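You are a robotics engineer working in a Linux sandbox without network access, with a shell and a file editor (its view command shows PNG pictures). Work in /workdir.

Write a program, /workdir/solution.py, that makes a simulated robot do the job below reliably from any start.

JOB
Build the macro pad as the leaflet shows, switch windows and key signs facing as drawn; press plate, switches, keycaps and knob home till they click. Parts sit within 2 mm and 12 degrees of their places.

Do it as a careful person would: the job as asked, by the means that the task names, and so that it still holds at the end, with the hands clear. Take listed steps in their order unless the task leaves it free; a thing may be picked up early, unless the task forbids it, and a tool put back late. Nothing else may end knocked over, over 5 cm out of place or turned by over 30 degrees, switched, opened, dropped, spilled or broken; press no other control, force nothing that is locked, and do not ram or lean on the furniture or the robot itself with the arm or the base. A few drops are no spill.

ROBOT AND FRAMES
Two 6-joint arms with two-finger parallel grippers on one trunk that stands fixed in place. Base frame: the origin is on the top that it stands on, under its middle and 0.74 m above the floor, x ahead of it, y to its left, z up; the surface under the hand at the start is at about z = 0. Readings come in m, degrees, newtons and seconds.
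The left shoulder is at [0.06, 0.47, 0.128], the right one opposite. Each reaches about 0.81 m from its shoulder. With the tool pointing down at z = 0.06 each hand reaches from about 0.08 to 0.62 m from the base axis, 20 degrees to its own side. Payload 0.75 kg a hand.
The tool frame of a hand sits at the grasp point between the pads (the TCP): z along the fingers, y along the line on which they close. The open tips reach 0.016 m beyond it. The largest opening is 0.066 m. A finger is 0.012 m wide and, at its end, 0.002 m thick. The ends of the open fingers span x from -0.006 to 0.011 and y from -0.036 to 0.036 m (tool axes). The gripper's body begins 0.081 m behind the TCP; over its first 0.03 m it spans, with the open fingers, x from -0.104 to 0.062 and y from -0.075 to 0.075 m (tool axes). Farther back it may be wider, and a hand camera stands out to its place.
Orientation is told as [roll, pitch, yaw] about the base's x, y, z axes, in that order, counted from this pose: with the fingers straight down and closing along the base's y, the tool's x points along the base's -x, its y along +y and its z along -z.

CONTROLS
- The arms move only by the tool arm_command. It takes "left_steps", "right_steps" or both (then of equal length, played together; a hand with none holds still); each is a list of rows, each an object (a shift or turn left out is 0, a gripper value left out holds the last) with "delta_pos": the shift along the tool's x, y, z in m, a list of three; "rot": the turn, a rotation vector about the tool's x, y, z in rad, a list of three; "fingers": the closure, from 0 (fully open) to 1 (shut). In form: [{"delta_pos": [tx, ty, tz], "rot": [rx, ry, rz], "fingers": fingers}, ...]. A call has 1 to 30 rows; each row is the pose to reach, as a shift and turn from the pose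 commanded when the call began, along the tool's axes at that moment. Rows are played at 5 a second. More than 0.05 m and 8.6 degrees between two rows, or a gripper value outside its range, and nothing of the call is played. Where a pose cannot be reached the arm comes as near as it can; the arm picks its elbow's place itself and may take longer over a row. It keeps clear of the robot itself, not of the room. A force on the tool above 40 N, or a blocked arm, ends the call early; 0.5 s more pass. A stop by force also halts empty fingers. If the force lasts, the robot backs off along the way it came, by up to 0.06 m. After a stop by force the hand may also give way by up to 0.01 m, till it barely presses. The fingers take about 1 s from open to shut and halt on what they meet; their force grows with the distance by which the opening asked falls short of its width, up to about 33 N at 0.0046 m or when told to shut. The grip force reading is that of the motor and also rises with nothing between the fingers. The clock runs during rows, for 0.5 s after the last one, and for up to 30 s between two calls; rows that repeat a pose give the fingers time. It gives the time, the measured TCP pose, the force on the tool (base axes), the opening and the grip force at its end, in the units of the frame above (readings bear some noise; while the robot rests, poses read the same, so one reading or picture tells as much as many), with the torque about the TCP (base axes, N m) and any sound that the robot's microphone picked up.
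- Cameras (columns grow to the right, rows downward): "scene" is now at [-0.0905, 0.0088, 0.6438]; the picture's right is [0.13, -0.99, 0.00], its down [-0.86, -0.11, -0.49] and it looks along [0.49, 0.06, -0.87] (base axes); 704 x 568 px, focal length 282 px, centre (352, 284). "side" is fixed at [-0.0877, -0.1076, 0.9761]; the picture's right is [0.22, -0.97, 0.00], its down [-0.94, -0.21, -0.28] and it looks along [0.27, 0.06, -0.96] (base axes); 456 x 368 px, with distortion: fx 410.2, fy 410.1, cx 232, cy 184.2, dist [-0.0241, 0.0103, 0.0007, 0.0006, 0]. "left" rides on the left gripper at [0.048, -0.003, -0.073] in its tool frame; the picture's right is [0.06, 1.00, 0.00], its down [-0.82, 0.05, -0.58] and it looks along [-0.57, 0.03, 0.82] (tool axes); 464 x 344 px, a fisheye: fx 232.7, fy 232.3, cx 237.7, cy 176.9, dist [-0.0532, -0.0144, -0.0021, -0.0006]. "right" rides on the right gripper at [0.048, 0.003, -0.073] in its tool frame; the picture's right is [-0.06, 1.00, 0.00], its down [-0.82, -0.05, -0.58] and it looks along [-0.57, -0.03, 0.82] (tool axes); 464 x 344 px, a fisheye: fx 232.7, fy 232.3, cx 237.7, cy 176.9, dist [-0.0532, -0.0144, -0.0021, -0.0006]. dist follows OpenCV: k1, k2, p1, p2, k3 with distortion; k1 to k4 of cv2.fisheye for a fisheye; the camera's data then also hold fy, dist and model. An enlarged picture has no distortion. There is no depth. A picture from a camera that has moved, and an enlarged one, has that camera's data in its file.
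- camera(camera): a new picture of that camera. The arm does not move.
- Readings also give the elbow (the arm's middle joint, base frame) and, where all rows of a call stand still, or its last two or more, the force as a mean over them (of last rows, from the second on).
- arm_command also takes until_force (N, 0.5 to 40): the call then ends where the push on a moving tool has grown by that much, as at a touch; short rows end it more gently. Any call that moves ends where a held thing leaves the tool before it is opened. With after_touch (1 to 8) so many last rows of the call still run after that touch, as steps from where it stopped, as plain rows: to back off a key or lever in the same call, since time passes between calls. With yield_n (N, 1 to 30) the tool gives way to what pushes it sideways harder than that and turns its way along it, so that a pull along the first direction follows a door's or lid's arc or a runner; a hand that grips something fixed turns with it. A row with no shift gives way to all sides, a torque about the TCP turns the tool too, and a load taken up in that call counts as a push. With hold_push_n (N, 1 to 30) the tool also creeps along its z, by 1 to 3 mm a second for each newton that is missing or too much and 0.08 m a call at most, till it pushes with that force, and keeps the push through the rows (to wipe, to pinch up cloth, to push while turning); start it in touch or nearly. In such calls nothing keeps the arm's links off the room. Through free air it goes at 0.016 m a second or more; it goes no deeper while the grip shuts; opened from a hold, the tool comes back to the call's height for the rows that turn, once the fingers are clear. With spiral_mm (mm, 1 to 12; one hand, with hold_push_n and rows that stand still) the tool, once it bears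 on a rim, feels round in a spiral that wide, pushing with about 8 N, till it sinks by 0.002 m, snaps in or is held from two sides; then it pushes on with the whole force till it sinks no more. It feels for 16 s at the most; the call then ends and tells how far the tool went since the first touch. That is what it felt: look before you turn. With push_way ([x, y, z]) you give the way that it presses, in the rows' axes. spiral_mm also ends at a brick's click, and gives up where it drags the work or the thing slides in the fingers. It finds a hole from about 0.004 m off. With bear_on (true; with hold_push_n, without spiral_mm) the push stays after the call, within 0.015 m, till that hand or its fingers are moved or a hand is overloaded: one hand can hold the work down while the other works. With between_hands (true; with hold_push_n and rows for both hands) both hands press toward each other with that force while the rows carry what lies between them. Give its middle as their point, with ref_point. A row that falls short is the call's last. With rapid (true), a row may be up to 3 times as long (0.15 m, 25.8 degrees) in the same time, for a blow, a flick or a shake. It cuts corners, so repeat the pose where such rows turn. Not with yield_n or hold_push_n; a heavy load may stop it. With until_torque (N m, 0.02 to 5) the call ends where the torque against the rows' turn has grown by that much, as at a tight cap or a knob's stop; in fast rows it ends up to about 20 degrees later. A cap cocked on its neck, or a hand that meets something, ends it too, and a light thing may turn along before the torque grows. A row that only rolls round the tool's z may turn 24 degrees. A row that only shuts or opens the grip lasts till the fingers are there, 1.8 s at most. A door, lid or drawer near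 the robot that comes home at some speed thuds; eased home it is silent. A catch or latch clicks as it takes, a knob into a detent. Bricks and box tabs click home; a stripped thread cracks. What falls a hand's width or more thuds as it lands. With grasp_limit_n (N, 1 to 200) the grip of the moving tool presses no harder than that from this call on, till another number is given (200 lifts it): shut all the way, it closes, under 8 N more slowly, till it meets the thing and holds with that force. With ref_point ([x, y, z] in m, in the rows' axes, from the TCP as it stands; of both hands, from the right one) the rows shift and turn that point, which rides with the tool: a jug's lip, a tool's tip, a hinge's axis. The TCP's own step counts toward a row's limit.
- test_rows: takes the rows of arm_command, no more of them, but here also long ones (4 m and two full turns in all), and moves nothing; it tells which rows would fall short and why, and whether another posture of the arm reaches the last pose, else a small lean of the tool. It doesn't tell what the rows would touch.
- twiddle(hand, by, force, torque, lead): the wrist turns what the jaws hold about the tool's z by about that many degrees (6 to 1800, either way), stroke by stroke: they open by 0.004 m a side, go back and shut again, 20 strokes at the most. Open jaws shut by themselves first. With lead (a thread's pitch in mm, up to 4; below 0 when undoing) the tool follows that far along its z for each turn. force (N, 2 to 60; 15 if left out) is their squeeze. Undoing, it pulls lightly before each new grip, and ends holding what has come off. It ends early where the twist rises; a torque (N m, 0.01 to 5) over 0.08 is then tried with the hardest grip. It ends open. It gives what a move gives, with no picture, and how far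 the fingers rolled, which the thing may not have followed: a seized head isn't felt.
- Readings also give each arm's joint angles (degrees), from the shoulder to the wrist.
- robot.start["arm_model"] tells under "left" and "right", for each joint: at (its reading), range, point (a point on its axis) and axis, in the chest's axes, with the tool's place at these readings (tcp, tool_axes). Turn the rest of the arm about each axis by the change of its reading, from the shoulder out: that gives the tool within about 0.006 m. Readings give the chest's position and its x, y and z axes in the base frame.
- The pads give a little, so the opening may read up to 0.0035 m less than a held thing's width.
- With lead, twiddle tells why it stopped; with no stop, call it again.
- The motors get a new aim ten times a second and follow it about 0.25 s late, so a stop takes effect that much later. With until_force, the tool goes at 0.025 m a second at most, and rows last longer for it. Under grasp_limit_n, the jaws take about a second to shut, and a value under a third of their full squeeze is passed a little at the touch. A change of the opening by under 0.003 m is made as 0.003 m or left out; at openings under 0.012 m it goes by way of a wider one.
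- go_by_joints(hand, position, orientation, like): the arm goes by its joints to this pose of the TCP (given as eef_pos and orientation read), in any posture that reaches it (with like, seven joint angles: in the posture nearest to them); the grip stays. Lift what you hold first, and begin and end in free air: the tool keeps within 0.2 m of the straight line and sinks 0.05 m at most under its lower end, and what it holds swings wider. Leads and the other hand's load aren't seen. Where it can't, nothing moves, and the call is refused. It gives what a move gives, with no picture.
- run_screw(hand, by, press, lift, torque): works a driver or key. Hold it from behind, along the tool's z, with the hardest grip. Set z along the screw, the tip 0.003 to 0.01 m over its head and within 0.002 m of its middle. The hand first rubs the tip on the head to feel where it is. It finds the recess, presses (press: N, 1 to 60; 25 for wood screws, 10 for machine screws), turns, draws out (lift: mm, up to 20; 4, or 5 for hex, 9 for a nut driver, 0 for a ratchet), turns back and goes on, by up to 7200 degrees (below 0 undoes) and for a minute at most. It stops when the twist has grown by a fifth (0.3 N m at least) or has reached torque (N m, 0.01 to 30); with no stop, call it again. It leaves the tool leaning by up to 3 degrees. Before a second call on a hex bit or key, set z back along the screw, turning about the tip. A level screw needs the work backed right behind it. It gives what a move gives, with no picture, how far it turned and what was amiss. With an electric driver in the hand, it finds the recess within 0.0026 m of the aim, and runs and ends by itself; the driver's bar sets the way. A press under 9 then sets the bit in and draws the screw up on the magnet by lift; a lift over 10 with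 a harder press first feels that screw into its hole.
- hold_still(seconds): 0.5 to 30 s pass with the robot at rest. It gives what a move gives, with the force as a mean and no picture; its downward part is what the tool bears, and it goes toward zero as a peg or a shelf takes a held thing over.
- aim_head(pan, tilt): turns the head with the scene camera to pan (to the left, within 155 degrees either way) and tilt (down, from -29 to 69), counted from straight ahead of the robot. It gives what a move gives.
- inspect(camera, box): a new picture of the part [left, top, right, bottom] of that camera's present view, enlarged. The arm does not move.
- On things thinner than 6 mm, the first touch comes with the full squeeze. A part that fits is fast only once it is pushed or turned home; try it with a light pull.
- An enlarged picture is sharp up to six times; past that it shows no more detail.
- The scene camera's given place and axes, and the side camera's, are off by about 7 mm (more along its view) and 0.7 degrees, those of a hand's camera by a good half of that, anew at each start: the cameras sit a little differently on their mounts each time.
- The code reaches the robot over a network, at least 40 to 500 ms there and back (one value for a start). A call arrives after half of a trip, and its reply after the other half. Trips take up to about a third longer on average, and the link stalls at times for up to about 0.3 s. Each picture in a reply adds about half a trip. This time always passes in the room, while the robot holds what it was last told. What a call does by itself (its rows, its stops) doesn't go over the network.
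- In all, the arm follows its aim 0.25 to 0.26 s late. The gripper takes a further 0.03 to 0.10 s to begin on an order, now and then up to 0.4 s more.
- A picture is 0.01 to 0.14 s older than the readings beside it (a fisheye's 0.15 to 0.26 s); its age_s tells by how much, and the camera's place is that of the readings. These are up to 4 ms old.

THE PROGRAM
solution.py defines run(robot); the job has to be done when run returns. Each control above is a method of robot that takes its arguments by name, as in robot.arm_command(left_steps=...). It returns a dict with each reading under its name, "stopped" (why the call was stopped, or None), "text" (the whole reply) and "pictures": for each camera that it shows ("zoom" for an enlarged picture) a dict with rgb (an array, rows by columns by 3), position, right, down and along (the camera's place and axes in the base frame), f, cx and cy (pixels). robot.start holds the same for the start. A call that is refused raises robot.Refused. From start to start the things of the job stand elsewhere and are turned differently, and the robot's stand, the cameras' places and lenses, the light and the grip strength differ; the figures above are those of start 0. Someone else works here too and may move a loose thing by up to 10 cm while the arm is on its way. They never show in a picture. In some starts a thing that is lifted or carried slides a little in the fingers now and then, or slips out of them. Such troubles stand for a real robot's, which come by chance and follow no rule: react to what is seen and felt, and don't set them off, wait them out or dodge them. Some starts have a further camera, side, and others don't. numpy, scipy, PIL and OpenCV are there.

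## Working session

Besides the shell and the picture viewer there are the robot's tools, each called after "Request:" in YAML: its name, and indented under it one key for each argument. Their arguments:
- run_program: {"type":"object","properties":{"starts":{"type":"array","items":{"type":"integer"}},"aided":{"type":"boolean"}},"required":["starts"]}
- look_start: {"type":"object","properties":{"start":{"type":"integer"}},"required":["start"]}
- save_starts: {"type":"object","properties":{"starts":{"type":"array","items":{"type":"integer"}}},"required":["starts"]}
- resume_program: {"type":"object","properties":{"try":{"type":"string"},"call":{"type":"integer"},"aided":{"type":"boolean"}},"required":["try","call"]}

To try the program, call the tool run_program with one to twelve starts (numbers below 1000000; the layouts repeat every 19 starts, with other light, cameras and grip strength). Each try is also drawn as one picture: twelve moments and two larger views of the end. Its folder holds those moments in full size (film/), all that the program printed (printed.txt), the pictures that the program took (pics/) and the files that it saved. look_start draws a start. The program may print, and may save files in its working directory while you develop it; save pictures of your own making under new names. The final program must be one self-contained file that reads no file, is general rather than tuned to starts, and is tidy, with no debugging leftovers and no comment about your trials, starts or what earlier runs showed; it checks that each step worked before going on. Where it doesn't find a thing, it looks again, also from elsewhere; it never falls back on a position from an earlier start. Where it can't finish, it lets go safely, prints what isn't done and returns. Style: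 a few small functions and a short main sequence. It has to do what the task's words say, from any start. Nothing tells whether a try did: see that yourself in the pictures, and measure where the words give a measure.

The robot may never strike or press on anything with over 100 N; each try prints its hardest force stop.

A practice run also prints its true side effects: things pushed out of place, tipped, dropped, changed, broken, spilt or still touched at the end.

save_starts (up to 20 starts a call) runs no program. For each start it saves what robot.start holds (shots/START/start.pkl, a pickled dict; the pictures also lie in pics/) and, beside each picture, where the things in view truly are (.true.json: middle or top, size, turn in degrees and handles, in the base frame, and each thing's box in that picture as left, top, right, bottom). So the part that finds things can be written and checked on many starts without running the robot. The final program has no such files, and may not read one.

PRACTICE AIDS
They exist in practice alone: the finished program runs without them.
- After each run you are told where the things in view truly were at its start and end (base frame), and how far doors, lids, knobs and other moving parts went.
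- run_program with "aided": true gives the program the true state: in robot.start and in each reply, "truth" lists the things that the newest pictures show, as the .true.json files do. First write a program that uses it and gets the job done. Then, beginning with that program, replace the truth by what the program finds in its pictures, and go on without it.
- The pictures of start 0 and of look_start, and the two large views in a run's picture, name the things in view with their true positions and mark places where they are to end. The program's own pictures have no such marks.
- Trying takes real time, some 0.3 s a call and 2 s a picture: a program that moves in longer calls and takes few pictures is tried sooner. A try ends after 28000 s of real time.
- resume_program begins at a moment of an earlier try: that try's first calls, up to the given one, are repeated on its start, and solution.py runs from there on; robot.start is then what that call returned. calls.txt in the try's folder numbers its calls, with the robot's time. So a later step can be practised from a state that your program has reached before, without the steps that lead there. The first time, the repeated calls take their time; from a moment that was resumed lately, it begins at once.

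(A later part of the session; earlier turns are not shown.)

```bash
cd /workdir; cat src/g_bench.py
```

```text
# ---------------------------------------------------------------- what is on the table

STEPS = [("board", shift(0, 0, -5)), ("plate", ORIGIN),
         *((SWITCHES[i // 4], shift(*key, 0)) for i, key in enumerate(KEYS.values())),
         *((colour + " cap", shift(*key, 6.5)) for colour, key in KEYS.items()), ("knob", shift(*SHAFT, 3))]
# For each kind of part: where it is gripped, its width there and the sides it is gripped from; how high over
# its seat it first touches and how high it sits before the click; where the fingertips press it.
Kind = namedtuple("Kind", "centre width yaws entry loose top")
KINDS = {"board": Kind((*SHAFT, 10), 6, range(0, 360, 90), 9, 0, None),
         "plate": Kind((0, 0, -2.3), 50, (0, 180), 16, 2, (-8, 10, 0)),
         "switch": Kind((0, 0, .4), 15.6, range(0, 360, 90), 8, .8, (0, 0, 10.3)),
         "cap": Kind((0, 0, 2.8), 18, range(0, 360, 90), 5, 1, (0, 0, 10.8)),
         "knob": Kind((0, 0, 7), 18, range(0, 360, 30), 12, 1, (0, 0, 15.1))}
Grip = namedtuple("Grip", "cost arm pose opening rough", defaults=[None] * 4)


def kind(name):
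    return KINDS[name.split()[-1]]


@lru_cache(None)
def face_poses(name):
    """Tip frames, counted from the part, that close on two of its opposite faces."""
    return [back(hand_at(kind(name).centre, yaw, lean), -1 - 2 * abs(np.sin(np.radians(lean))))
            for yaw in kind(name).yaws for lean in (range(-180, 180, 6) if name in SMALL else [0])]


def rough_poses(part):
    """Tip frames, counted from the part, that close on it anyhow: good enough to get it out of a corner."""
    if part.name == "plate":
        return [shift(x, 0, z) @ pose for x, z, pose in product(range(-60, 61, 20), (0, 1.2), face_poses("plate"))]
    return [inv(part.pose) @ hand_at(part.middle + height * Z, yaw, lean)
            for height, yaw, lean in product((-2.5, 3), range(0, 360, 15), range(-36, 37, 12)) if part.name in SMALL]


def detour(part):
    """What a rough grip costs."""
    return 140 + angle(part.pose[:3, 2], Z)


class Bench:
    """The robot and all that it knows of the table, in the pad frame."""

    def __init__(self, robot):
        self.robot, self.clicks = robot, []
        self.arms = [Arm(robot, hand, self.clicks) for hand in ("left", "right")]
        self.built, self.loose, self.fixed, self.pad = [], [], [], Model(case_solids(), 1.2)
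        self.lost, self.tried, self.dice = [], [], np.random.default_rng(0)

    wanted = property(lambda self: list(dict(STEPS[len(self.built):])))
    ground = property(lambda self: [(GROUND, ORIGIN), (self.pad, ORIGIN)])
    standing = property(lambda self: self.fixed + [(self.pad, ORIGIN)])

    def add(self, name, seat):
        self.built, self.lost, self.tried = self.built + [Part(name, seat, 1)], [], []
        self.pad = Model(self.pad.solids + placed(MODELS[name].solids, seat), 1.2)

    def park(self, but=None):
        for arm in self.arms:
            goal = arm.base @ arm.shoulder @ hand_at((270, 0, 90))
            if arm is not but and arm.miss(goal) > 30:
                arm.move(raised(arm.tip))
                if self.fixed and arm.leeway(arm.clear(arm.tip)) > 0:
                    arm.move(arm.clear(arm.tip))
                arm.move(goal)

    def overview(self):
        """One sharp picture of the table, put together from enlarged ones."""
        self.park()
        tiles = [self.robot.inspect(camera="scene", box=[u, v, u + 141, v + 114])["pictures"]["zoom"]
                 for v in (196, 306, 416) for u in (148, 282, 416)]
        centres = np.array([(tile["cx"], tile["cy"]) for tile in tiles])
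        offsets = centres.max(0) - centres
        rgb = np.zeros((*(offsets.max(0)[::-1] + tiles[0]["rgb"].shape[:2]).astype(int), 3), "u1")
        for tile, offset in zip(tiles, offsets):
            place = np.c_[np.eye(2), offset]
            cv2.warpAffine(tile["rgb"], place, rgb.shape[1::-1], rgb, borderMode=cv2.BORDER_TRANSPARENT)
        return dict(tiles[0], rgb=rgb)

    def find_case(self):
        """Fix the pad frame by the case on its mat, and find the leaflet."""
        for pan, tilt in ((0, 60), (8, 57), (-8, 63)):
            self.robot.aim_head(pan=pan, tilt=tilt)
            picture = self.overview()
            view = View(picture, camera_pose(picture))
            jig, score = view.seek(JIG, [shift(240, 50, -TABLE) @ turn(-90 * Z)], 150, reaches=(12, 6, 3, 2, 1.5))
            print('jig', twist(jig), score)  #D
            if score > .5:
                break
        else:
            raise Trouble("the case is not found")
        self.head = inv(jig) @ view.pose
        base = inv(shift(*jig[:2, 3], -TABLE) @ swing(jig[:3, 2], Z) @ frame(jig[:3, :3]))
        for arm in self.arms:
            arm.base = base
        whole = View(self.robot.camera(camera="scene")["pictures"]["scene"], self.head)
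        guesses = [shift(x, 205, TABLE + 3) @ turn(Z * a) for x in (-60, 40, 140) for a in range(-12, 13, 4)]
        leaflet, _ = whole.seek(LEAFLET, guesses, 70, reaches=(20, 10, 6, 5), slack=(50, 50, 1, 1, 1, 10))
        self.fixed = [(GROUND, ORIGIN), (LEAFLET, leaflet), (STAND, base)]
        self.survey(picture)

    def calibrate(self, arm):
        """Look at the empty case from several sides, to learn the arm's errors."""
        self.park(but=arm)
        known, looks = arm.find_fingers(), 0
        for yaw, lean in ((0, 25), (55, 25), (-55, 25), (0, 0), (90, 0), (180, 0)):
            T = turn(Z * 180 * (arm.hand == "left")) @ hand_at((25, 0, 80), yaw, lean)
            if arm.leeway(T) > 0:
                arm.move(T)
                known = known or arm.find_fingers()
                looks += known and self.see_jig(arm)
        if looks < 2:
            raise Trouble(f"the {arm.hand} hand's camera does not show its fingers and the case")

    def see_jig(self, arm):
        """Learn from one look at the case on its mat; tells whether it was seen."""
        guesses = [arm.tip @ inv(arm.tip_at(e)) for e in self.dice.multivariate_normal(arm.errors, arm.doubt, 30)]
        view, spread = arm.look(0 * Z, 200), np.mean([length(T[:3, 3]) for T in guesses])
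        guesses = [shift(view.pose[:3, 2] * (T[:3, 3] @ view.pose[:3, 2])) @ frame(T[:3, :3]) for T in guesses]
        seen, score = view.seek(JIG, guesses, 8 + 1.3 * spread, arm.own(), 6, reaches=(5, 4, 3, 2, 1, .6))
        show(view, 'jig %.2f' % score, (JIG, seen, arm.own()))  #D
        print('    jig', twist(seen), '%.2f' % score)  #D
        if score > .55:
            arm.learn(seen, 0 * Z)
        return score > .55

    def locate(self, arm, point, others=()):
        """Look at the pad, and learn from it where the hand is; gives the view."""
        others = [*others, *arm.own(), self.fixed[0]]
        for reach in (4, 10):
            view = arm.look(point, 130 if len(self.built) > 1 else 170)
            seen, score = view.seek(self.pad, [ORIGIN], reach, others,
                                    reaches=(1.5, 1, .6, .4), slack=(1, 1, .5, .05, .05, .5))
            show(view, 'pad %.2f' % score, (self.pad, seen, others))  #D
            print('   ', CALLS[0], 'pad', twist(seen)[[0, 1, 2, 5]], '%.2f' % score)  #D
            if score > .4:
                arm.learn(seen, point)
                view.pose = inv(seen) @ view.pose
                return view
        raise Trouble("the pad is not seen")

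    def survey(self, picture=None):
        """Find all loose parts anew with the head's camera."""
        view = View(picture or self.overview(), self.head)
        plan, self.loose = Plan(view, (-350, 450), (-310, 220), MAT + 5), []
        plan.hide(self.fixed)
        for name in (name for name in FLAT if name in self.wanted):
            self.loose.append(plan.flat_part(name))
            plan.hide([self.loose[-1].thing])
        plan.hide([(self.pad, ORIGIN)])
        for part in plan.small_parts([name for name in self.wanted if name in SMALL], self.ground):
            self.loose.append(Part(part.name, rested(view, *part.thing, self.ground), part.score))
        print('survey', *('%s %.2f %s;' % (p.name, p.score, p.middle[:2].round()) for p in self.loose if p.score > .3))  #D

    def hover(self, point, height):
        """Hold an open hand over a point, turned as it may; gives the arm, if there is room for one."""
        yaws = self.dice.permutation(range(0, 360, 45))
        for lean, spare, arm, yaw in product((0, 20, -20, 35), (12, 3), self.arms, yaws):
            T = back(hand_at(point, yaw, lean), height)
            if arm.can(T, spare) and clearance(arm.way_out(T), 66, self.standing, 15) > 12:
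                self.park(but=arm)
                if arm.opening < 60:
                    arm.grip(66)
                arm.travel(T)
                return arm

    def scan(self, name, point, expected):
        """Find anew, with a hand's camera, what lies round a point; gives the parts of that name."""
        height, width = (115, 220) if name in FLAT else (45, 120)
        if not (arm := self.hover(point, height)):
            return []
        view, others = arm.look(point, width), arm.own()
        plan = Plan(view, *np.add.outer(point[:2], (-width / 2, width / 2)), point[2])
        plan.hide(others)
        found = (self.scan_flat if name in FLAT else self.scan_small)(plan, name, point, expected, others)
        show(view, ' '.join('%s %.2f' % (p.name[:5], p.score) for p in found), *((*p.thing, others) for p in found))  #D
        print('   ', CALLS[0], arm.hand, 'scan', point.round(), *('%s %.2f %s t%.0f;' % (p.name, p.score, p.middle.round(), angle(p.pose[:3, 2], Z)) for p in found))  #D
        self.loose += found
        return [part for part in found if part.name == name and part.score > SURE]

    def scan_flat(self, plan, name, point, expected, others):
        """Forget where the board or plate was thought to be; gives it, if the plan shows it."""
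        self.loose = [part for part in self.loose if part.name != name]
        plan.hide([self.fixed[0], *(part.thing for part in self.loose if part.name in FLAT)])
        found = [plan.flat_part(name, others + self.ground)]
        if expected:
            found.append(refit(plan.view, expected, 15, others))
        return [part for part in [best(found)] if part.score > .6]

    def scan_small(self, plan, name, point, expected, others):
        """Forget what was thought to lie round the point; gives the loose parts that the plan shows there."""
        plan.hide(self.fixed)
        if (np.abs(point[:2]) < (85, 32)).all():  # on the pad nothing stands out, so every cell is tried
            cells = [point + (x, y, 0) for x in range(-30, 31, 15) for y in range(-30, 31, 15)]
            found = plan.small_parts([name], self.ground, others + [(self.pad, shift(-3 * Z))], 25, cells)
        else:
            found = plan.small_parts(self.wanted, self.ground, others, 10, [point], expected)
        found = [Part(part.name, rested(plan.view, *part.thing, self.ground), part.score)
                 for part in found if part.score > .33 and apart(part, self.built[2:], 7)]
        found = [part for part in found if length(part.middle - point) < 50]
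        self.loose = [part for part in self.loose if length(part.middle - point) > 30 and apart(part, found, 14)]
        return found

    def look_again(self, arm, part):
        """The part as the hand's camera sees it from close by."""
        view, others = arm.look(part.middle, 140 if part.name in FLAT else 55), arm.own()
        if part.name in FLAT:
            seen = refit(view, part, 10, others + self.ground)
        else:
            seen = recognise(view, part.middle, [part.name], self.ground, others, part)
        show(view, 'again %.2f' % seen.score, (*seen.thing, others))  #D
        print('   ', CALLS[0], 'again', twist(inv(part.pose) @ seen.pose), '%.2f' % seen.score, 't%.0f' % angle(seen.pose[:3, 2], Z))  #D
        if seen.score < (.6 if part.name in FLAT else .3):
            raise Trouble("it is not where it was seen")
        return seen

    def strain(self, arm, name, grip, seat):
        """How awkward it is to seat a part that is held like this; from 50 on it needs another grip."""
        T = shift(2 * Z) @ seat @ grip
        if leaning(grip) > 20 or not arm.can(T, 0):
            return 100
        return 20 * max(0, 1 - clearance([T], kind(name).width + 3, self.standing)) + 5 * max(0, 12 - arm.leeway(T))

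    def grips(self, part, seat, rough=False):
        """The grips that the arms can take on a part; one that needs no second grip is far cheaper."""
        opening = kind(part.name).width + (16 if rough else 8)
        near = [other.thing for other in self.loose if 11 < length(other.middle - part.middle) < 110]
        for pose in rough_poses(part) if rough else face_poses(part.name):
            T = part.pose @ pose
            arms = [arm for arm in self.arms if leaning(T) < LEAN + 2 and arm.can(T, 0)
                    and (part.name != "plate" or arm.can(PLATE_REST @ pose))]
            path = arms and [T, back(T, 12), *arms[0].way_out(back(T, LOOK))]
            if arms and (room := clearance(path, opening, self.standing)) > -1.5:
                risk = (.3 * leaning(T) + 25 * max(0, 1 - room, 2 - clearance(path[:3], opening, near))
                        + 12 * rough * np.clip(T[2, 3] - part.middle[2], 0, 3)
                        + 60 * sum(length(twist(inv(T) @ other)) < 15 for other in self.tried))
                for arm in arms:
                    strain = 0 if rough else self.strain(arm, part.name, pose, seat)
                    effort = detour(part) if rough else leaning(pose) + (strain if strain < 35 else 100)
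                    way = 3 * max(0, 10 - arm.leeway(T)) + min(.2 * arm.miss(path[2]), 10)
                    yield Grip(risk + effort + way, arm, pose, opening, rough)

    def choose_grip(self, part, seat):
        """The cheapest grip; its cost is infinite if there is none."""
        options = [Grip(np.inf), *self.grips(part, seat)]
        if all(grip.cost > detour(part) for grip in options):
            options += self.grips(part, seat, rough=True)
        return min(options, key=lambda grip: grip.cost)

    def leads(self, name, seat):
        """Points to look at for a part, with what is expected there: where it was lost or seen, then all over."""
        def named():
            parts = [part for part in self.loose if part.name == name and (part.score > SURE or name in FLAT)]
            parts.sort(key=lambda part: min(self.choose_grip(part, seat).cost, 400) - 100 * part.score)
            return [(part.middle, part) for part in parts]
        while self.lost:
            yield self.lost.pop(0), None
        yield from 2 * named()
        self.survey()
        yield from named()
        unclear = [part for part in self.loose if name in SMALL and (part.score < .7 or part.name == "knob")]
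        unclear.sort(key=lambda part: -part.score)
        yield from ((part.middle, None) for part in unclear[:6] + unclear)
        step = 70 if name in SMALL else 140
        for point in sorted(product(range(-280, 421, step), range(-280, 141, step)), key=length):
            yield self.under(point), None

    def under(self, point):
        """Where the middle of a part would be that lay under this point."""
        return np.r_[point[:2], heights(np.array([point]), self.ground) + 6]

    def free_spots(self):
        """Points where the ground is level and empty all round, the nearest to the case first."""
        cells = np.stack(np.meshgrid(np.arange(-280, 350, 5), np.arange(-220, 170, 5), [0.]), -1)[:, :, 0]
        things = self.standing + [other.thing for other in self.loose]
        level = cells[..., 2] = heights(cells.reshape(-1, 3), things).reshape(cells.shape[:2])
        ring = cv2.getStructuringElement(cv2.MORPH_ELLIPSE, (13, 13))
        free = (cv2.morphologyEx(level, cv2.MORPH_GRADIENT, ring) < .5) & (level < MAT + 1)
        return sorted(cells[::4, ::4][free[::4, ::4]], key=length)
```

```bash
cd /workdir; cat src/h_job.py
```

```text
# ---------------------------------------------------------------- the job


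def find(bench, name, seat):
    """The handiest part of that name that a hand's camera sees."""
    for lead in bench.leads(name, seat):
        costs = {part: bench.choose_grip(part, seat).cost for part in bench.scan(name, *lead)}
        if min(costs.values(), default=np.inf) < np.inf:
            return min(costs, key=costs.get)
    raise Trouble("it is nowhere within reach")


def fits(arm, name):
    """Whether the shut fingers stand as far apart as that part is wide."""
    return -3.5 < arm.opening - kind(name).width < 1.5


def check_grip(bench, arm):
    """Make sure that the hand still holds its part, and see how the part sits in it."""
    (hand, (model, T)), name = arm.own(), arm.held.name
    if not fits(arm, name):
        said(arm, 'bad opening')  #D
        raise Trouble("the fingers do not hold it")
    view = arm.look(carry(T, model.middle), 120 if name in FLAT else 40)
    seen = refit(view, Part(name, T, 1), 5, [hand, *bench.ground])
    show(view, 'held %.2f' % seen.score, (*seen.thing, [hand]))  #D
    print('   ', CALLS[0], 'held', twist(inv(T) @ seen.pose), '%.2f' % seen.score, 'w %.1f' % arm.opening)  #D
    if seen.score < (.6 if name in FLAT else SURE):
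        raise Trouble("it is not seen in the fingers")
    arm.held.pose = inv(arm.tip) @ seen.pose


def approach(bench, part, seat):
    """Bring a hand before a part, till a close look confirms the grip; gives the grip and the part as seen."""
    for count in range(4):
        grip = bench.choose_grip(part, seat)
        if not (arm := grip.arm):
            raise Trouble("it cannot be gripped where it lies")
        goal = part.pose @ grip.pose
        print('   ', CALLS[0], 'grip', '%.0f' % grip.cost, arm.hand, 'rough' * grip.rough, 'lean %.0f in part %.0f' % (leaning(goal), leaning(grip.pose)))  #D
        if count and arm.miss(back(goal, LOOK)) < 10:
            break
        bench.park(but=arm)
        arm.grip(grip.opening)
        arm.travel(back(goal, LOOK))
        bench.tried.append(goal)
        seen = bench.look_again(arm, part)
        bench.tried.pop()
        part.pose = shift(-Z * np.clip(drop(*seen.thing, bench.ground), -4, 4) * (part.name in SMALL)) @ seen.pose
    return grip, seen


def pick(bench, part, seat):
    """Take up a part; gives the grip."""
    grip, seen = approach(bench, part, seat)
    arm, goal = grip.arm, seen.pose @ grip.pose
    if abs(arm.opening - grip.opening) > 3:
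        arm.grip(grip.opening)
    bench.tried.append(goal)
    arm.settle(back(goal, 10), 1)
    if all(arm.reach(back(goal, 2.5), 8) for _ in range(2)):
        said(arm, 'blocked')  #D
        raise Trouble("something is in the fingers' way")
    arm.move(goal)
    for deeper in (0, 1, 2):
        if (short := -(inv(goal) @ arm.tip)[2, 3]) > .7 and arm.force[2] < 6:
            arm.move(back(goal, -deeper - short / 2))
    print('    miss', twist(inv(goal) @ arm.tip)[:3], arm.force)  #D
    arm.grip(0)
    if not (arm.opening > 6 if grip.rough else fits(arm, part.name)):
        said(arm, 'bad grip')  #D
        arm.grip(grip.opening)
        raise Trouble("the fingers do not close on it")
    bench.loose.remove(part)
    arm.held = Part(part.name, inv(arm.tip) @ seen.pose, 1)
    arm.held.pose[1, 3] -= carry(arm.held.pose, kind(part.name).centre)[1]
    arm.move(shift(25 * Z) @ arm.tip)
    if not grip.rough:
        check_grip(bench, arm)
    return grip


def let_go(arm):
    """Ease off, open the fingers a little and draw them back."""
    arm.send(arm.aim)
    arm.grip(max(kind(arm.held.name).width, arm.opening) + 4)
    arm.held = None
    arm.move(back(arm.tip, 25))


def resting_place(bench, arm, seat):
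    """A hand pose that puts a flat part back, and a small one on a free spot, as upright as may be."""
    held, options = arm.held, []
    if held.name in FLAT:
        return PLATE_REST @ inv(held.pose) if held.name == "plate" else bench.tried[-1]
    for spot, yaw in product(bench.free_spots(), bench.dice.permutation(range(0, 360, 45))):
        T = righted(shift(spot) @ turn(Z * yaw) @ inv(held.pose), LEAN - 2)
        points = np.vstack([carry(held.pose, held.model.corners), hand_points(round(arm.opening + 6)) - 1.5 * Z])
        T = shift(Z * (spot[2] - carry(T, points)[:, 2].min())) @ T
        reachable = arm.can(T, 8) and arm.leeway(raised(T)) > 3
        if reachable and clearance([shift(4 * Z) @ T], arm.opening + 6, bench.standing) > 2:
            grips = bench.grips(toppled(Part(held.name, T @ held.pose, 1)), seat)
            options.append((min((grip.cost for grip in grips), default=np.inf), T))
            if len(options) == 10:
                break
    if not options:
        raise Trouble("there is no free spot for it")
    return min(options, key=lambda option: option[0])[1]


def set_down(bench, arm, seat):
    """Put the held part down, to take it anew."""
    goal = resting_place(bench, arm, seat)
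    part = toppled(Part(arm.held.name, goal @ arm.held.pose, 1))
    print('   ', CALLS[0], 'set down', twist(part.pose), 'tilt %.0f' % angle(part.pose[:3, 2], Z))  #D
    arm.travel(raised(goal))
    if arm.miss(raised(goal)) > 12:
        raise Trouble("the hand does not get to the free spot")
    arm.lower(goal)
    said(arm, 'landed'); print('    miss', twist(inv(goal) @ arm.tip)[:3])  #D
    bench.loose.append(part)
    let_go(arm)


def fetch(bench, name, seat):
    """Take up a part, and take it anew till it is held so that it can go to its seat; gives the arm."""
    for _ in range(6):
        grip = pick(bench, find(bench, name, seat), seat)
        if not grip.rough and bench.strain(grip.arm, name, inv(grip.arm.held.pose), seat) < 50:
            return grip.arm
        set_down(bench, grip.arm, seat)
    raise Trouble("it cannot be gripped the right way")


def insert(bench, arm, seat):
    """Lower the held part into its seat."""
    def over(height):
        return shift(Z * height) @ seat @ inv(arm.held.pose)

    def height():
        return (arm.tip @ arm.held.pose - seat)[2, 3] - part.loose

    def arrived():
        fingers_on_plate = name in SWITCHES and arm.tip[2, 3] < 1
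        return bench.clicks or height() < (3 if fingers_on_plate else 1.5)
    name, part = arm.held.name, kind(arm.held.name)
    arm.travel(over(part.entry + 25))
    for _ in range(4):
        if name in FLAT:  # it hides the case, which is therefore looked at from beside
            arm.move(over(part.entry + 25))
            arm.move(shift(-60 * np.sign(arm.tip[1, 0]) * Y) @ over(part.entry + 25))
            bench.locate(arm, seat[:3, 3])
            arm.move(over(part.entry + 25))
        arm.move(over(part.entry + 8))
        check_grip(bench, arm)
        if bench.strain(arm, name, inv(arm.held.pose), seat) > 70:
            raise Trouble("it has shifted in the fingers")
        if name in SMALL:
            bench.locate(arm, seat[:3, 3])
        arm.settle(over(part.entry + 2), .5)
        arm.reach(over(-3), 4)
        said(arm, 'reach'); where(arm, seat)  #D
        if not arrived() and (height() < 8 or name in SMALL):
            arm.push(8, spiral_mm=2)
            said(arm, 'spiral'); where(arm, seat)  #D
        if arrived():
            if not bench.clicks:
                arm.push(12)
                said(arm, 'push'); where(arm, seat)  #D
            bench.lost = [bench.under(seat[:3, 3])]
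            return let_go(arm)
    raise Trouble("it does not go in")


def in_seat(bench, arm, name, seat):
    """Whether a look shows the part in its seat, be it pressed home or not."""
    model, guess = MODELS[name], shift(Z * kind(name).loose * (not bench.clicks)) @ seat
    view, others = bench.locate(arm, seat[:3, 3], [(model, guess)]), arm.own() + [(bench.pad, ORIGIN)]
    T, score = view.seek(model, [guess], 3, others, slack=(1, 2))
    off = length(carry(T, model.corners) - carry(guess, model.corners)).max()
    show(view, 'seat %.2f' % score, (model, T, others))  #D
    print('   ', CALLS[0], 'seated', twist(inv(guess) @ T), 'off %.1f' % off, '%.2f' % score, 'clicks', len(bench.clicks))  #D
    return score > .55 and off < (6 if name in FLAT else 3)


def press_home(arm, top):
    """Press on a point of the pad with shut fingers, harder and harder till it clicks."""
    goal = shift(top) @ frame(righted(arm.tip)[:3, :3])
    if arm.leeway(goal) < 8:
        raise Trouble("it is too far off for this hand to press")
    arm.move(back(goal, 15))
    arm.grip(0)
    arm.settle(back(goal, 6), .7)
    arm.reach(back(goal, -4), 4)
    said(arm, 'touch')  #D
    for force in (14, 21, 28, 36):
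        if not arm.clicks:
            arm.push(force)
            said(arm, 'press %d' % force)  #D
    arm.move(back(goal, 25))


def recover(bench, seat):
    """Lift the hands out of the work; put down what they still hold, or note where it fell."""
    for arm in bench.arms:
        if arm.tip[2, 3] < HIGH - 15:
            arm.move(back(arm.tip, 15))
        if arm.held:
            arm.grip(0)
            if arm.opening > 1.2:
                set_down(bench, arm, seat)
            else:
                on_pad = [(-55, 0), (0, 0), (55, 0)] if arm.held.name in SMALL else []
                near = [point for point in on_pad if length(arm.tip[:2, 3] - point) < 120]
                arm.held, bench.lost = None, [bench.under(point) for point in (arm.tip[:3, 3], *near)]


def install(bench, name, seat):
    """Fit one part; after any trouble, go on from what a new look shows."""
    top, presses = kind(name).top, 0
    bench.clicks.clear()
    for attempt in range(20):
        print('=== step', len(bench.built), name, 'attempt', attempt, 'call', CALLS[0])  #D
        try:
            recover(bench, seat)
            arm = any(length(point - seat[:3, 3]) < 25 for point in bench.lost) and bench.hover(seat[:3, 3], 35)
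            if not (arm and in_seat(bench, arm, name, seat)):
                arm = fetch(bench, name, seat)
                bench.clicks.clear()
                insert(bench, arm, seat)
                if not (in_seat(bench, arm, name, seat) or bench.clicks):
                    raise Trouble("it is not in its seat")
            if top and not bench.clicks:
                press_home(arm, carry(seat, top))
                presses += 1
                if not bench.clicks and presses < 3:
                    raise Trouble("it has not clicked")
                if not bench.clicks:
                    print(f"Not done for sure: the {name} is in its seat, but no click was heard")
            return bench.add(name, seat)
        except (Trouble, bench.robot.Refused) as trouble:
            print(f"{name}: {trouble}")
    raise Trouble(f"the {name} could not be fitted")


def withdraw(bench):
    """Lower whatever is still held till it touches, let go of it, and take the hands away."""
    for arm in bench.arms:
        if arm.held:
            arm.lower(frame(arm.tip[:3, :3], bench.under(arm.tip[:3, 3])))
            let_go(arm)
    bench.park()


def run(robot):
    bench = Bench(robot)
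    try:
        bench.find_case()
        for arm in reversed(bench.arms):
            bench.calibrate(arm)
        for name, seat in STEPS:
            checkpoint(bench)  #D
            install(bench, name, seat)
    except (Trouble, robot.Refused) as trouble:
        print(f"Not done: {trouble}. Still to be fitted: {', '.join(bench.wanted)}")
    try:
        withdraw(bench)
    except (Trouble, robot.Refused) as trouble:
        print(f"Not done: the hands are not clear: {trouble}")
```

```bash
cd /workdir; cat src/f_arm.py
```

```text
# ---------------------------------------------------------------- the arms

LINKS = [(Z, (0, 0, 0)), (Y, (60, 0, 300)), (Y, (0, 0, 300)), (Z, (0, 0, 0)), (Y, (0, 0, 0)), (Z, (0, 0, 200))]
LOWEST, HIGHEST = np.array([(-170, -100, 26, -170, 10, -172), (170, 67, 174, 170, 124, 172)])
DOWN, TIP = turn(180 * Y), shift(3, 0, 16.5)
LOOK, HIGH = 30, 55  # how far before a grip the hand looks, and how high it travels
LEAN, WALL = 42, 645  # how far a hand may lean, and how far to the side an elbow may go
# For each joint: how far it sags, how far friction holds it back, and how soft it is.
SAG, PLAY, SOFTNESS = np.array([(0, -1, -.3, 0, 0, 0), (.15, .7, .35, .2, .2, .2), (1, 1, 1, 3, 3, 3)])
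# How much an arm's errors may change between two looks, and how exact a look is.
DRIFT, NOISE = np.diag([0, 0, 0, .05, .05, .2, .8, .8, .6]) ** 2, np.diag([.2, .2, .5, .8, .5, .2]) ** 2


class Trouble(Exception):
    """A step did not work out."""


def tool_pose(q):
    """The tool as seen from the shoulder."""
    T = np.eye(4)
    for a, (axis, link) in zip(q, LINKS):
        T = T @ turn(a * axis) @ shift(link)
    return T


def posture(T):
    """Joint angles for a tool pose, or for the nearest one within the arm's length."""
    x, y, z = T[:3, 3] - 200 * T[:3, 2]
    upper, far, slant = np.hypot(60, 300), np.clip(length([x, y, z]), 70, 603), np.arctan2(np.hypot(x, y), z)
    swivel = np.arctan2(y, x)
    shoulder = slant - np.arccos((far ** 2 + 60 ** 2) / (2 * upper * far)) - np.arctan2(60, 300)
    forearm = slant + np.arccos((far ** 2 - 60 ** 2) / (600 * far))
    W = Rotation.from_euler("ZY", (swivel, forearm)).as_matrix().T @ T[:3, :3]
    return np.degrees([swivel, shoulder, forearm - shoulder,
                       np.arctan2(W[1, 2], W[0, 2]), np.arccos(W[2, 2].clip(-1, 1)), np.arctan2(W[2, 1], -W[2, 0])])


@lru_cache(None)
def fingers(opening, step=1):
    """Both fingers in the tip frame: the tool's axes, midway between the fingertips."""
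    blade = slab((-5.07, 5.07), (0, 1.64), [0]) + slab((-31.7, 19.7), (7.4, 40.2), [-80])
    knuckle = slab((0, 23), (10, 34), (-57, -80))
    return Model([("black", np.add(corners, [0, opening / 2, 0]) * [1, side, 1])
                  for corners in (blade, knuckle) for side in (-1, 1)], step)


@lru_cache(None)
def hand_points(opening):
    """Points on the fingers and, with a margin, on the gripper's body, camera and wrist."""
    points = fingers(opening, 2.5).points
    return np.vstack([points[points[:, 2] > -36], slab(np.linspace(-112, 64, 9), np.linspace(-80, 80, 8), (-93, -135)),
                      slab((25, 50, 75), (-30, 0, 30), (-74, -125)), disc(90, *range(-160, -281, -30), n=8)])


def back(T, distance):
    return T @ shift(0, 0, -distance)


def raised(T):
    """The pose lifted till the hand could swing down over all things."""
    return shift(Z * max(0, HIGH + 216 - back(T, 216)[2, 3])) @ T


def hand_at(point, yaw=0, lean=0):
    return shift(point) @ turn(Z * yaw) @ turn(Y * lean) @ DOWN


def leaning(T):
    return angle(T[:3, 2], -Z)


def righted(T, lean=0):
    """The pose turned about the tip till the hand leans by no more than that."""
    return shift(T[:3, 3]) @ turn(unit(np.cross(T[:3, 2], -Z)) * max(0, leaning(T) - lean)) @ frame(T[:3, :3])


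def clearance(poses, opening, things, most=6):
    """The least distance between the hand, in any of these poses, and the things."""
    points = np.vstack([carry(T, hand_points(round(opening))) for T in poses])
    return min((model.distance(carry(inv(P), points), most).min() for model, P in things), default=most)


class Arm:
    """One arm with its camera. Poses are those of the tip frame in the pad frame."""

    def __init__(self, robot, hand, clicks):
        self.robot, self.hand, self.clicks, self.reply, self.base = robot, hand, clicks, robot.start, np.eye(4)
        self.shoulder = shift(1000 * np.add(robot.start["chest position"], robot.start["arm_model"][hand]["point"][1]))
        self.lens = robot.start["pictures"][hand]
        self.eye = inv(self.shoulder @ tool_pose(self.q) @ TIP) @ camera_pose(self.lens)
        self.errors, self.doubt = np.zeros(9), np.diag([1.5, 1, 1, 3, 3, 4, 10, 10, 4]) ** 2
        self.aim, self.sag, self.held = self.q, SAG.copy(), None

    tip = property(lambda self: self.tip_at(self.errors))
    opening = property(lambda self: 1000 * self.reply[self.hand + "_gripper_width"])
    force = property(lambda self: np.array(self.reply[self.hand + "_ft_force"]))

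    @property
    def q(self):
        turned = frame(Rotation.from_euler("xyz", self.reply[self.hand + "_orientation"], degrees=True).as_matrix())
        return posture(inv(self.shoulder) @ shift(1000 * np.array(self.reply[self.hand + "_eef_pos"])) @ turned @ DOWN)

    def tip_at(self, errors):
        return shift(errors[6:]) @ self.base @ self.shoulder @ tool_pose(self.q + errors[:6]) @ TIP

    def joints(self, goal):
        return posture(inv(shift(self.errors[6:]) @ self.base @ self.shoulder) @ goal @ inv(TIP)) - self.errors[:6]

    def leeway(self, goal):
        """About how many degrees the arm stays off its joint limits, its own foot, the trunk and the wall."""
        q, shoulder = self.joints(goal), self.base @ self.shoulder
        elbow, wrist = carry(shoulder @ turn(Z * q[0]) @ turn(Y * q[1]), 300 * Z), (back(goal, 216) - shoulder)[:2, 3]
        gaps = np.array([length(wrist) - 160, max(440 - abs(wrist[0]), wrist[1] + 20), WALL - elbow[0]])
        return min(*(q - LOWEST), *(HIGHEST - q), *gaps / 4)

    def learn(self, seen, point):
        """Take in the pose at which the pad appears, as joint offsets and a shift of the base."""
        def near(T):
            return twist(shift(-point) @ T @ shift(point))
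        H = np.array([near(self.tip_at(self.errors + e) @ inv(self.tip)) for e in np.eye(9)]).T
        self.doubt = self.doubt + DRIFT
        gain = self.doubt @ H.T @ np.linalg.inv(H @ self.doubt @ H.T + NOISE)
        self.errors, self.doubt = self.errors + gain @ near(inv(seen)), self.doubt - gain @ H @ self.doubt

    def look(self, point, width):
        """An enlarged picture of about that many mm round a point, taken at rest, since pictures come late."""
        self.order(self.robot.hold_still, self.aim, seconds=.5)
        camera, lens = self.tip @ self.eye, self.lens
        ray = carry(inv(camera), point)
        off = np.radians(angle(ray, Z))
        off *= np.polyval([*lens["dist"][::-1], 1], off ** 2)
        half = np.clip(lens["f"] * width / 2 / length(ray), 39, 165)
        centre = np.clip(off * lens["f"] * unit(ray[:2]) + [lens["cx"], lens["cy"]], half + 1,
                         np.array(lens["rgb"].shape[1::-1]) - half - 1)
        reply = self.robot.inspect(camera=self.hand, box=np.r_[centre - half, centre + half].tolist())
        note(self, reply, camera)  #D
        return View(reply["pictures"]["zoom"], camera)

    def own(self):
        """The fingers and what they hold, as things."""
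        held = [(self.held.model, self.tip @ self.held.pose)] if self.held else []
        return [(fingers(round(self.opening)), self.tip), *held]

    def find_fingers(self):
        """Correct the camera's place on the hand by the look of the open fingers; tells whether they were seen."""
        view = self.look(self.tip[:3, 3], 90)
        guesses = [shift(view.pose[:3, 2] * d) @ self.tip for d in range(-20, 21, 4)]
        seen, score = view.seek(fingers(round(self.opening, 1)), guesses, 12, reaches=(6, 4, 2, 1, .5), slack=(5, .01))
        print('    fingers', twist(inv(self.tip) @ seen)[:3], '%.2f' % score)  #D
        if score > .6:
            self.eye = inv(seen) @ view.pose
        return score > .6

    def order(self, control, aim, **arguments):
        """Call a control that sends the joints to that aim; tells whether it was stopped."""
        self.reply = control(**arguments)
        for sound in re.findall("snap|pop", "".join(re.findall("heard.*", self.reply["text"]))):
            self.clicks[:] = [sound] if sound == "snap" else []
        self.aim = self.q + self.sag if self.reply["stopped"] or aim is None else aim
        return bool(self.reply["stopped"])

    def rows(self, aim, rows, **options):
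        return self.order(self.robot.arm_command, aim, **{self.hand + "_steps": rows}, **options)

    def glide(self, aim, force):
        """Go in a straight line to these joint angles, or till the hand meets that force."""
        step = twist(inv(tool_pose(self.aim)) @ tool_pose(aim))
        rows = [{"delta_pos": (v[:3] / 1000).tolist(), "rot": np.radians(v[3:]).tolist()}
                for v in np.linspace(0, step, min(31, 3 + int(length(step) / 6)))[1:]]
        return self.rows(aim, rows, until_force=force)

    def send(self, aim):
        """Go to these angles by the joints; if that is refused, in shorter stages or else in a straight line."""
        T = self.shoulder @ tool_pose(aim)
        like = np.insert(aim * ([-1, 1, 1, -1, 1, -1] if self.hand == "left" else 1), 2, 0)
        orientation = Rotation.from_matrix((T @ DOWN)[:3, :3]).as_euler("xyz", degrees=True)
        try:
            return self.order(self.robot.go_by_joints, aim, hand=self.hand, position=(T[:3, 3] / 1000).tolist(),
                              orientation=orientation.tolist(), like=like.tolist())
        except self.robot.Refused:
            if np.abs(aim - self.aim).max() > 50:
                return self.send((self.aim + aim) / 2) or self.send(aim)
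            return self.glide(aim, 20)

    def aim_for(self, goal):
        """Joint aims that make up for the friction on the way to the goal."""
        q = self.joints(goal)
        way = np.sign(q - self.q) * (np.abs(q - self.q) > .03)
        return np.where(way, q + self.sag + way * PLAY, self.aim), way

    def miss(self, goal):
        """How far the tip is from a pose, where height and turns count for less."""
        return length(twist(inv(goal) @ self.tip) * [1, 1, .4, .3, .3, .3])

    def move(self, goal):
        """Go to a pose through free air."""
        start, (aim, way) = self.aim, self.aim_for(goal)
        if self.send(aim):
            if "blocked" in (why := self.reply["stopped"]):
                self.glide(start, 20)
            raise Trouble(why)
        self.sag = (self.sag + .4 * np.abs(way) * (aim - self.q - way * PLAY - self.sag)).clip(SAG - .6, SAG + .6)

    def settle(self, goal, within):
        """Come down to a pose, again and again till the tip is within about so many mm of it."""
        for count in range(12):
            self.move(back(goal, 4))
            self.move(goal)
            if self.miss(goal) < within + .04 * count:
                break
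            if self.miss(goal) > 3 and count > 1:
                print('      unsettled', self.hand, twist(inv(goal) @ self.tip), self.joints(goal), self.q, self.aim)  #D
                raise Trouble("the hand does not get there")
        print('      settled', count + 1, twist(inv(goal) @ self.tip))  #D

    def clear(self, T):
        """The pose lifted and drawn away from the leaflet and the trunk, where the hand can turn freely."""
        (x, y), side = (T - self.base)[:2, 3], -np.sign(self.shoulder[1, 3])
        ahead = np.clip(y, 150, 60 - self.base[1, 3]) - y
        return shift(side * max(0, min(ahead / 2, 200 - side * x)), ahead, 0) @ raised(T)

    def travel(self, goal):
        """Up, across and down."""
        if self.miss(goal) > 15:
            start, end = self.clear(self.tip), self.clear(goal)
            way = (start - end)[:3, 3]
            for T in (raised(self.tip), start, shift(way / 2 * (length(way) > 250)) @ end, end, raised(goal)):
                if self.miss(T) > 8 and self.leeway(T) > 0:
                    self.move(T)
        self.move(goal)

    def way_out(self, T):
        """Poses on the way from this one to where the hand can turn freely."""
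        return [T, *np.linspace(raised(T), self.clear(T), 3)]

    def can(self, goal, spare=3):
        return all(self.leeway(T) > spare for T in (goal, back(goal, LOOK), self.clear(back(goal, LOOK))))

    def reach(self, goal, force):
        """Go straight on to a pose, or till the hand meets that force; tells whether it met something."""
        return self.glide(self.aim_for(goal)[0], force)

    def lower(self, goal):
        """Come down till what is held rests. The joints' friction can feign a touch, so each stage is tried twice."""
        for height, force in ((11, 12), (11, 12), (-6, 3), (-6, 7)):
            if (self.tip - goal)[2, 3] > max(height, 0) + 3:
                self.reach(shift(height * Z) @ goal, force)

    def push(self, force, **options):
        """Press straight down. The soft joints give way at a slant, so the aim goes along that slant."""
        levers = np.array([(self.tip_at(self.errors + e) - self.tip)[:3, 3] for e in np.eye(9)[:6]])
        way = -unit(levers[:, 2] * SOFTNESS @ levers) @ self.tip[:3, :3]
        if force <= 30:
            self.rows(None, [{}] * 10, hold_push_n=force, push_way=way.tolist(), **options)
        else:
            rows = [{"delta_pos": (way * far).tolist()} for far in np.linspace(.002, .04, 20)]
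            self.rows(None, rows, until_force=force)

    def grip(self, opening):
        self.rows(self.aim, [{"fingers": float(1 - min(opening / 66, 1))}] * 2)
```

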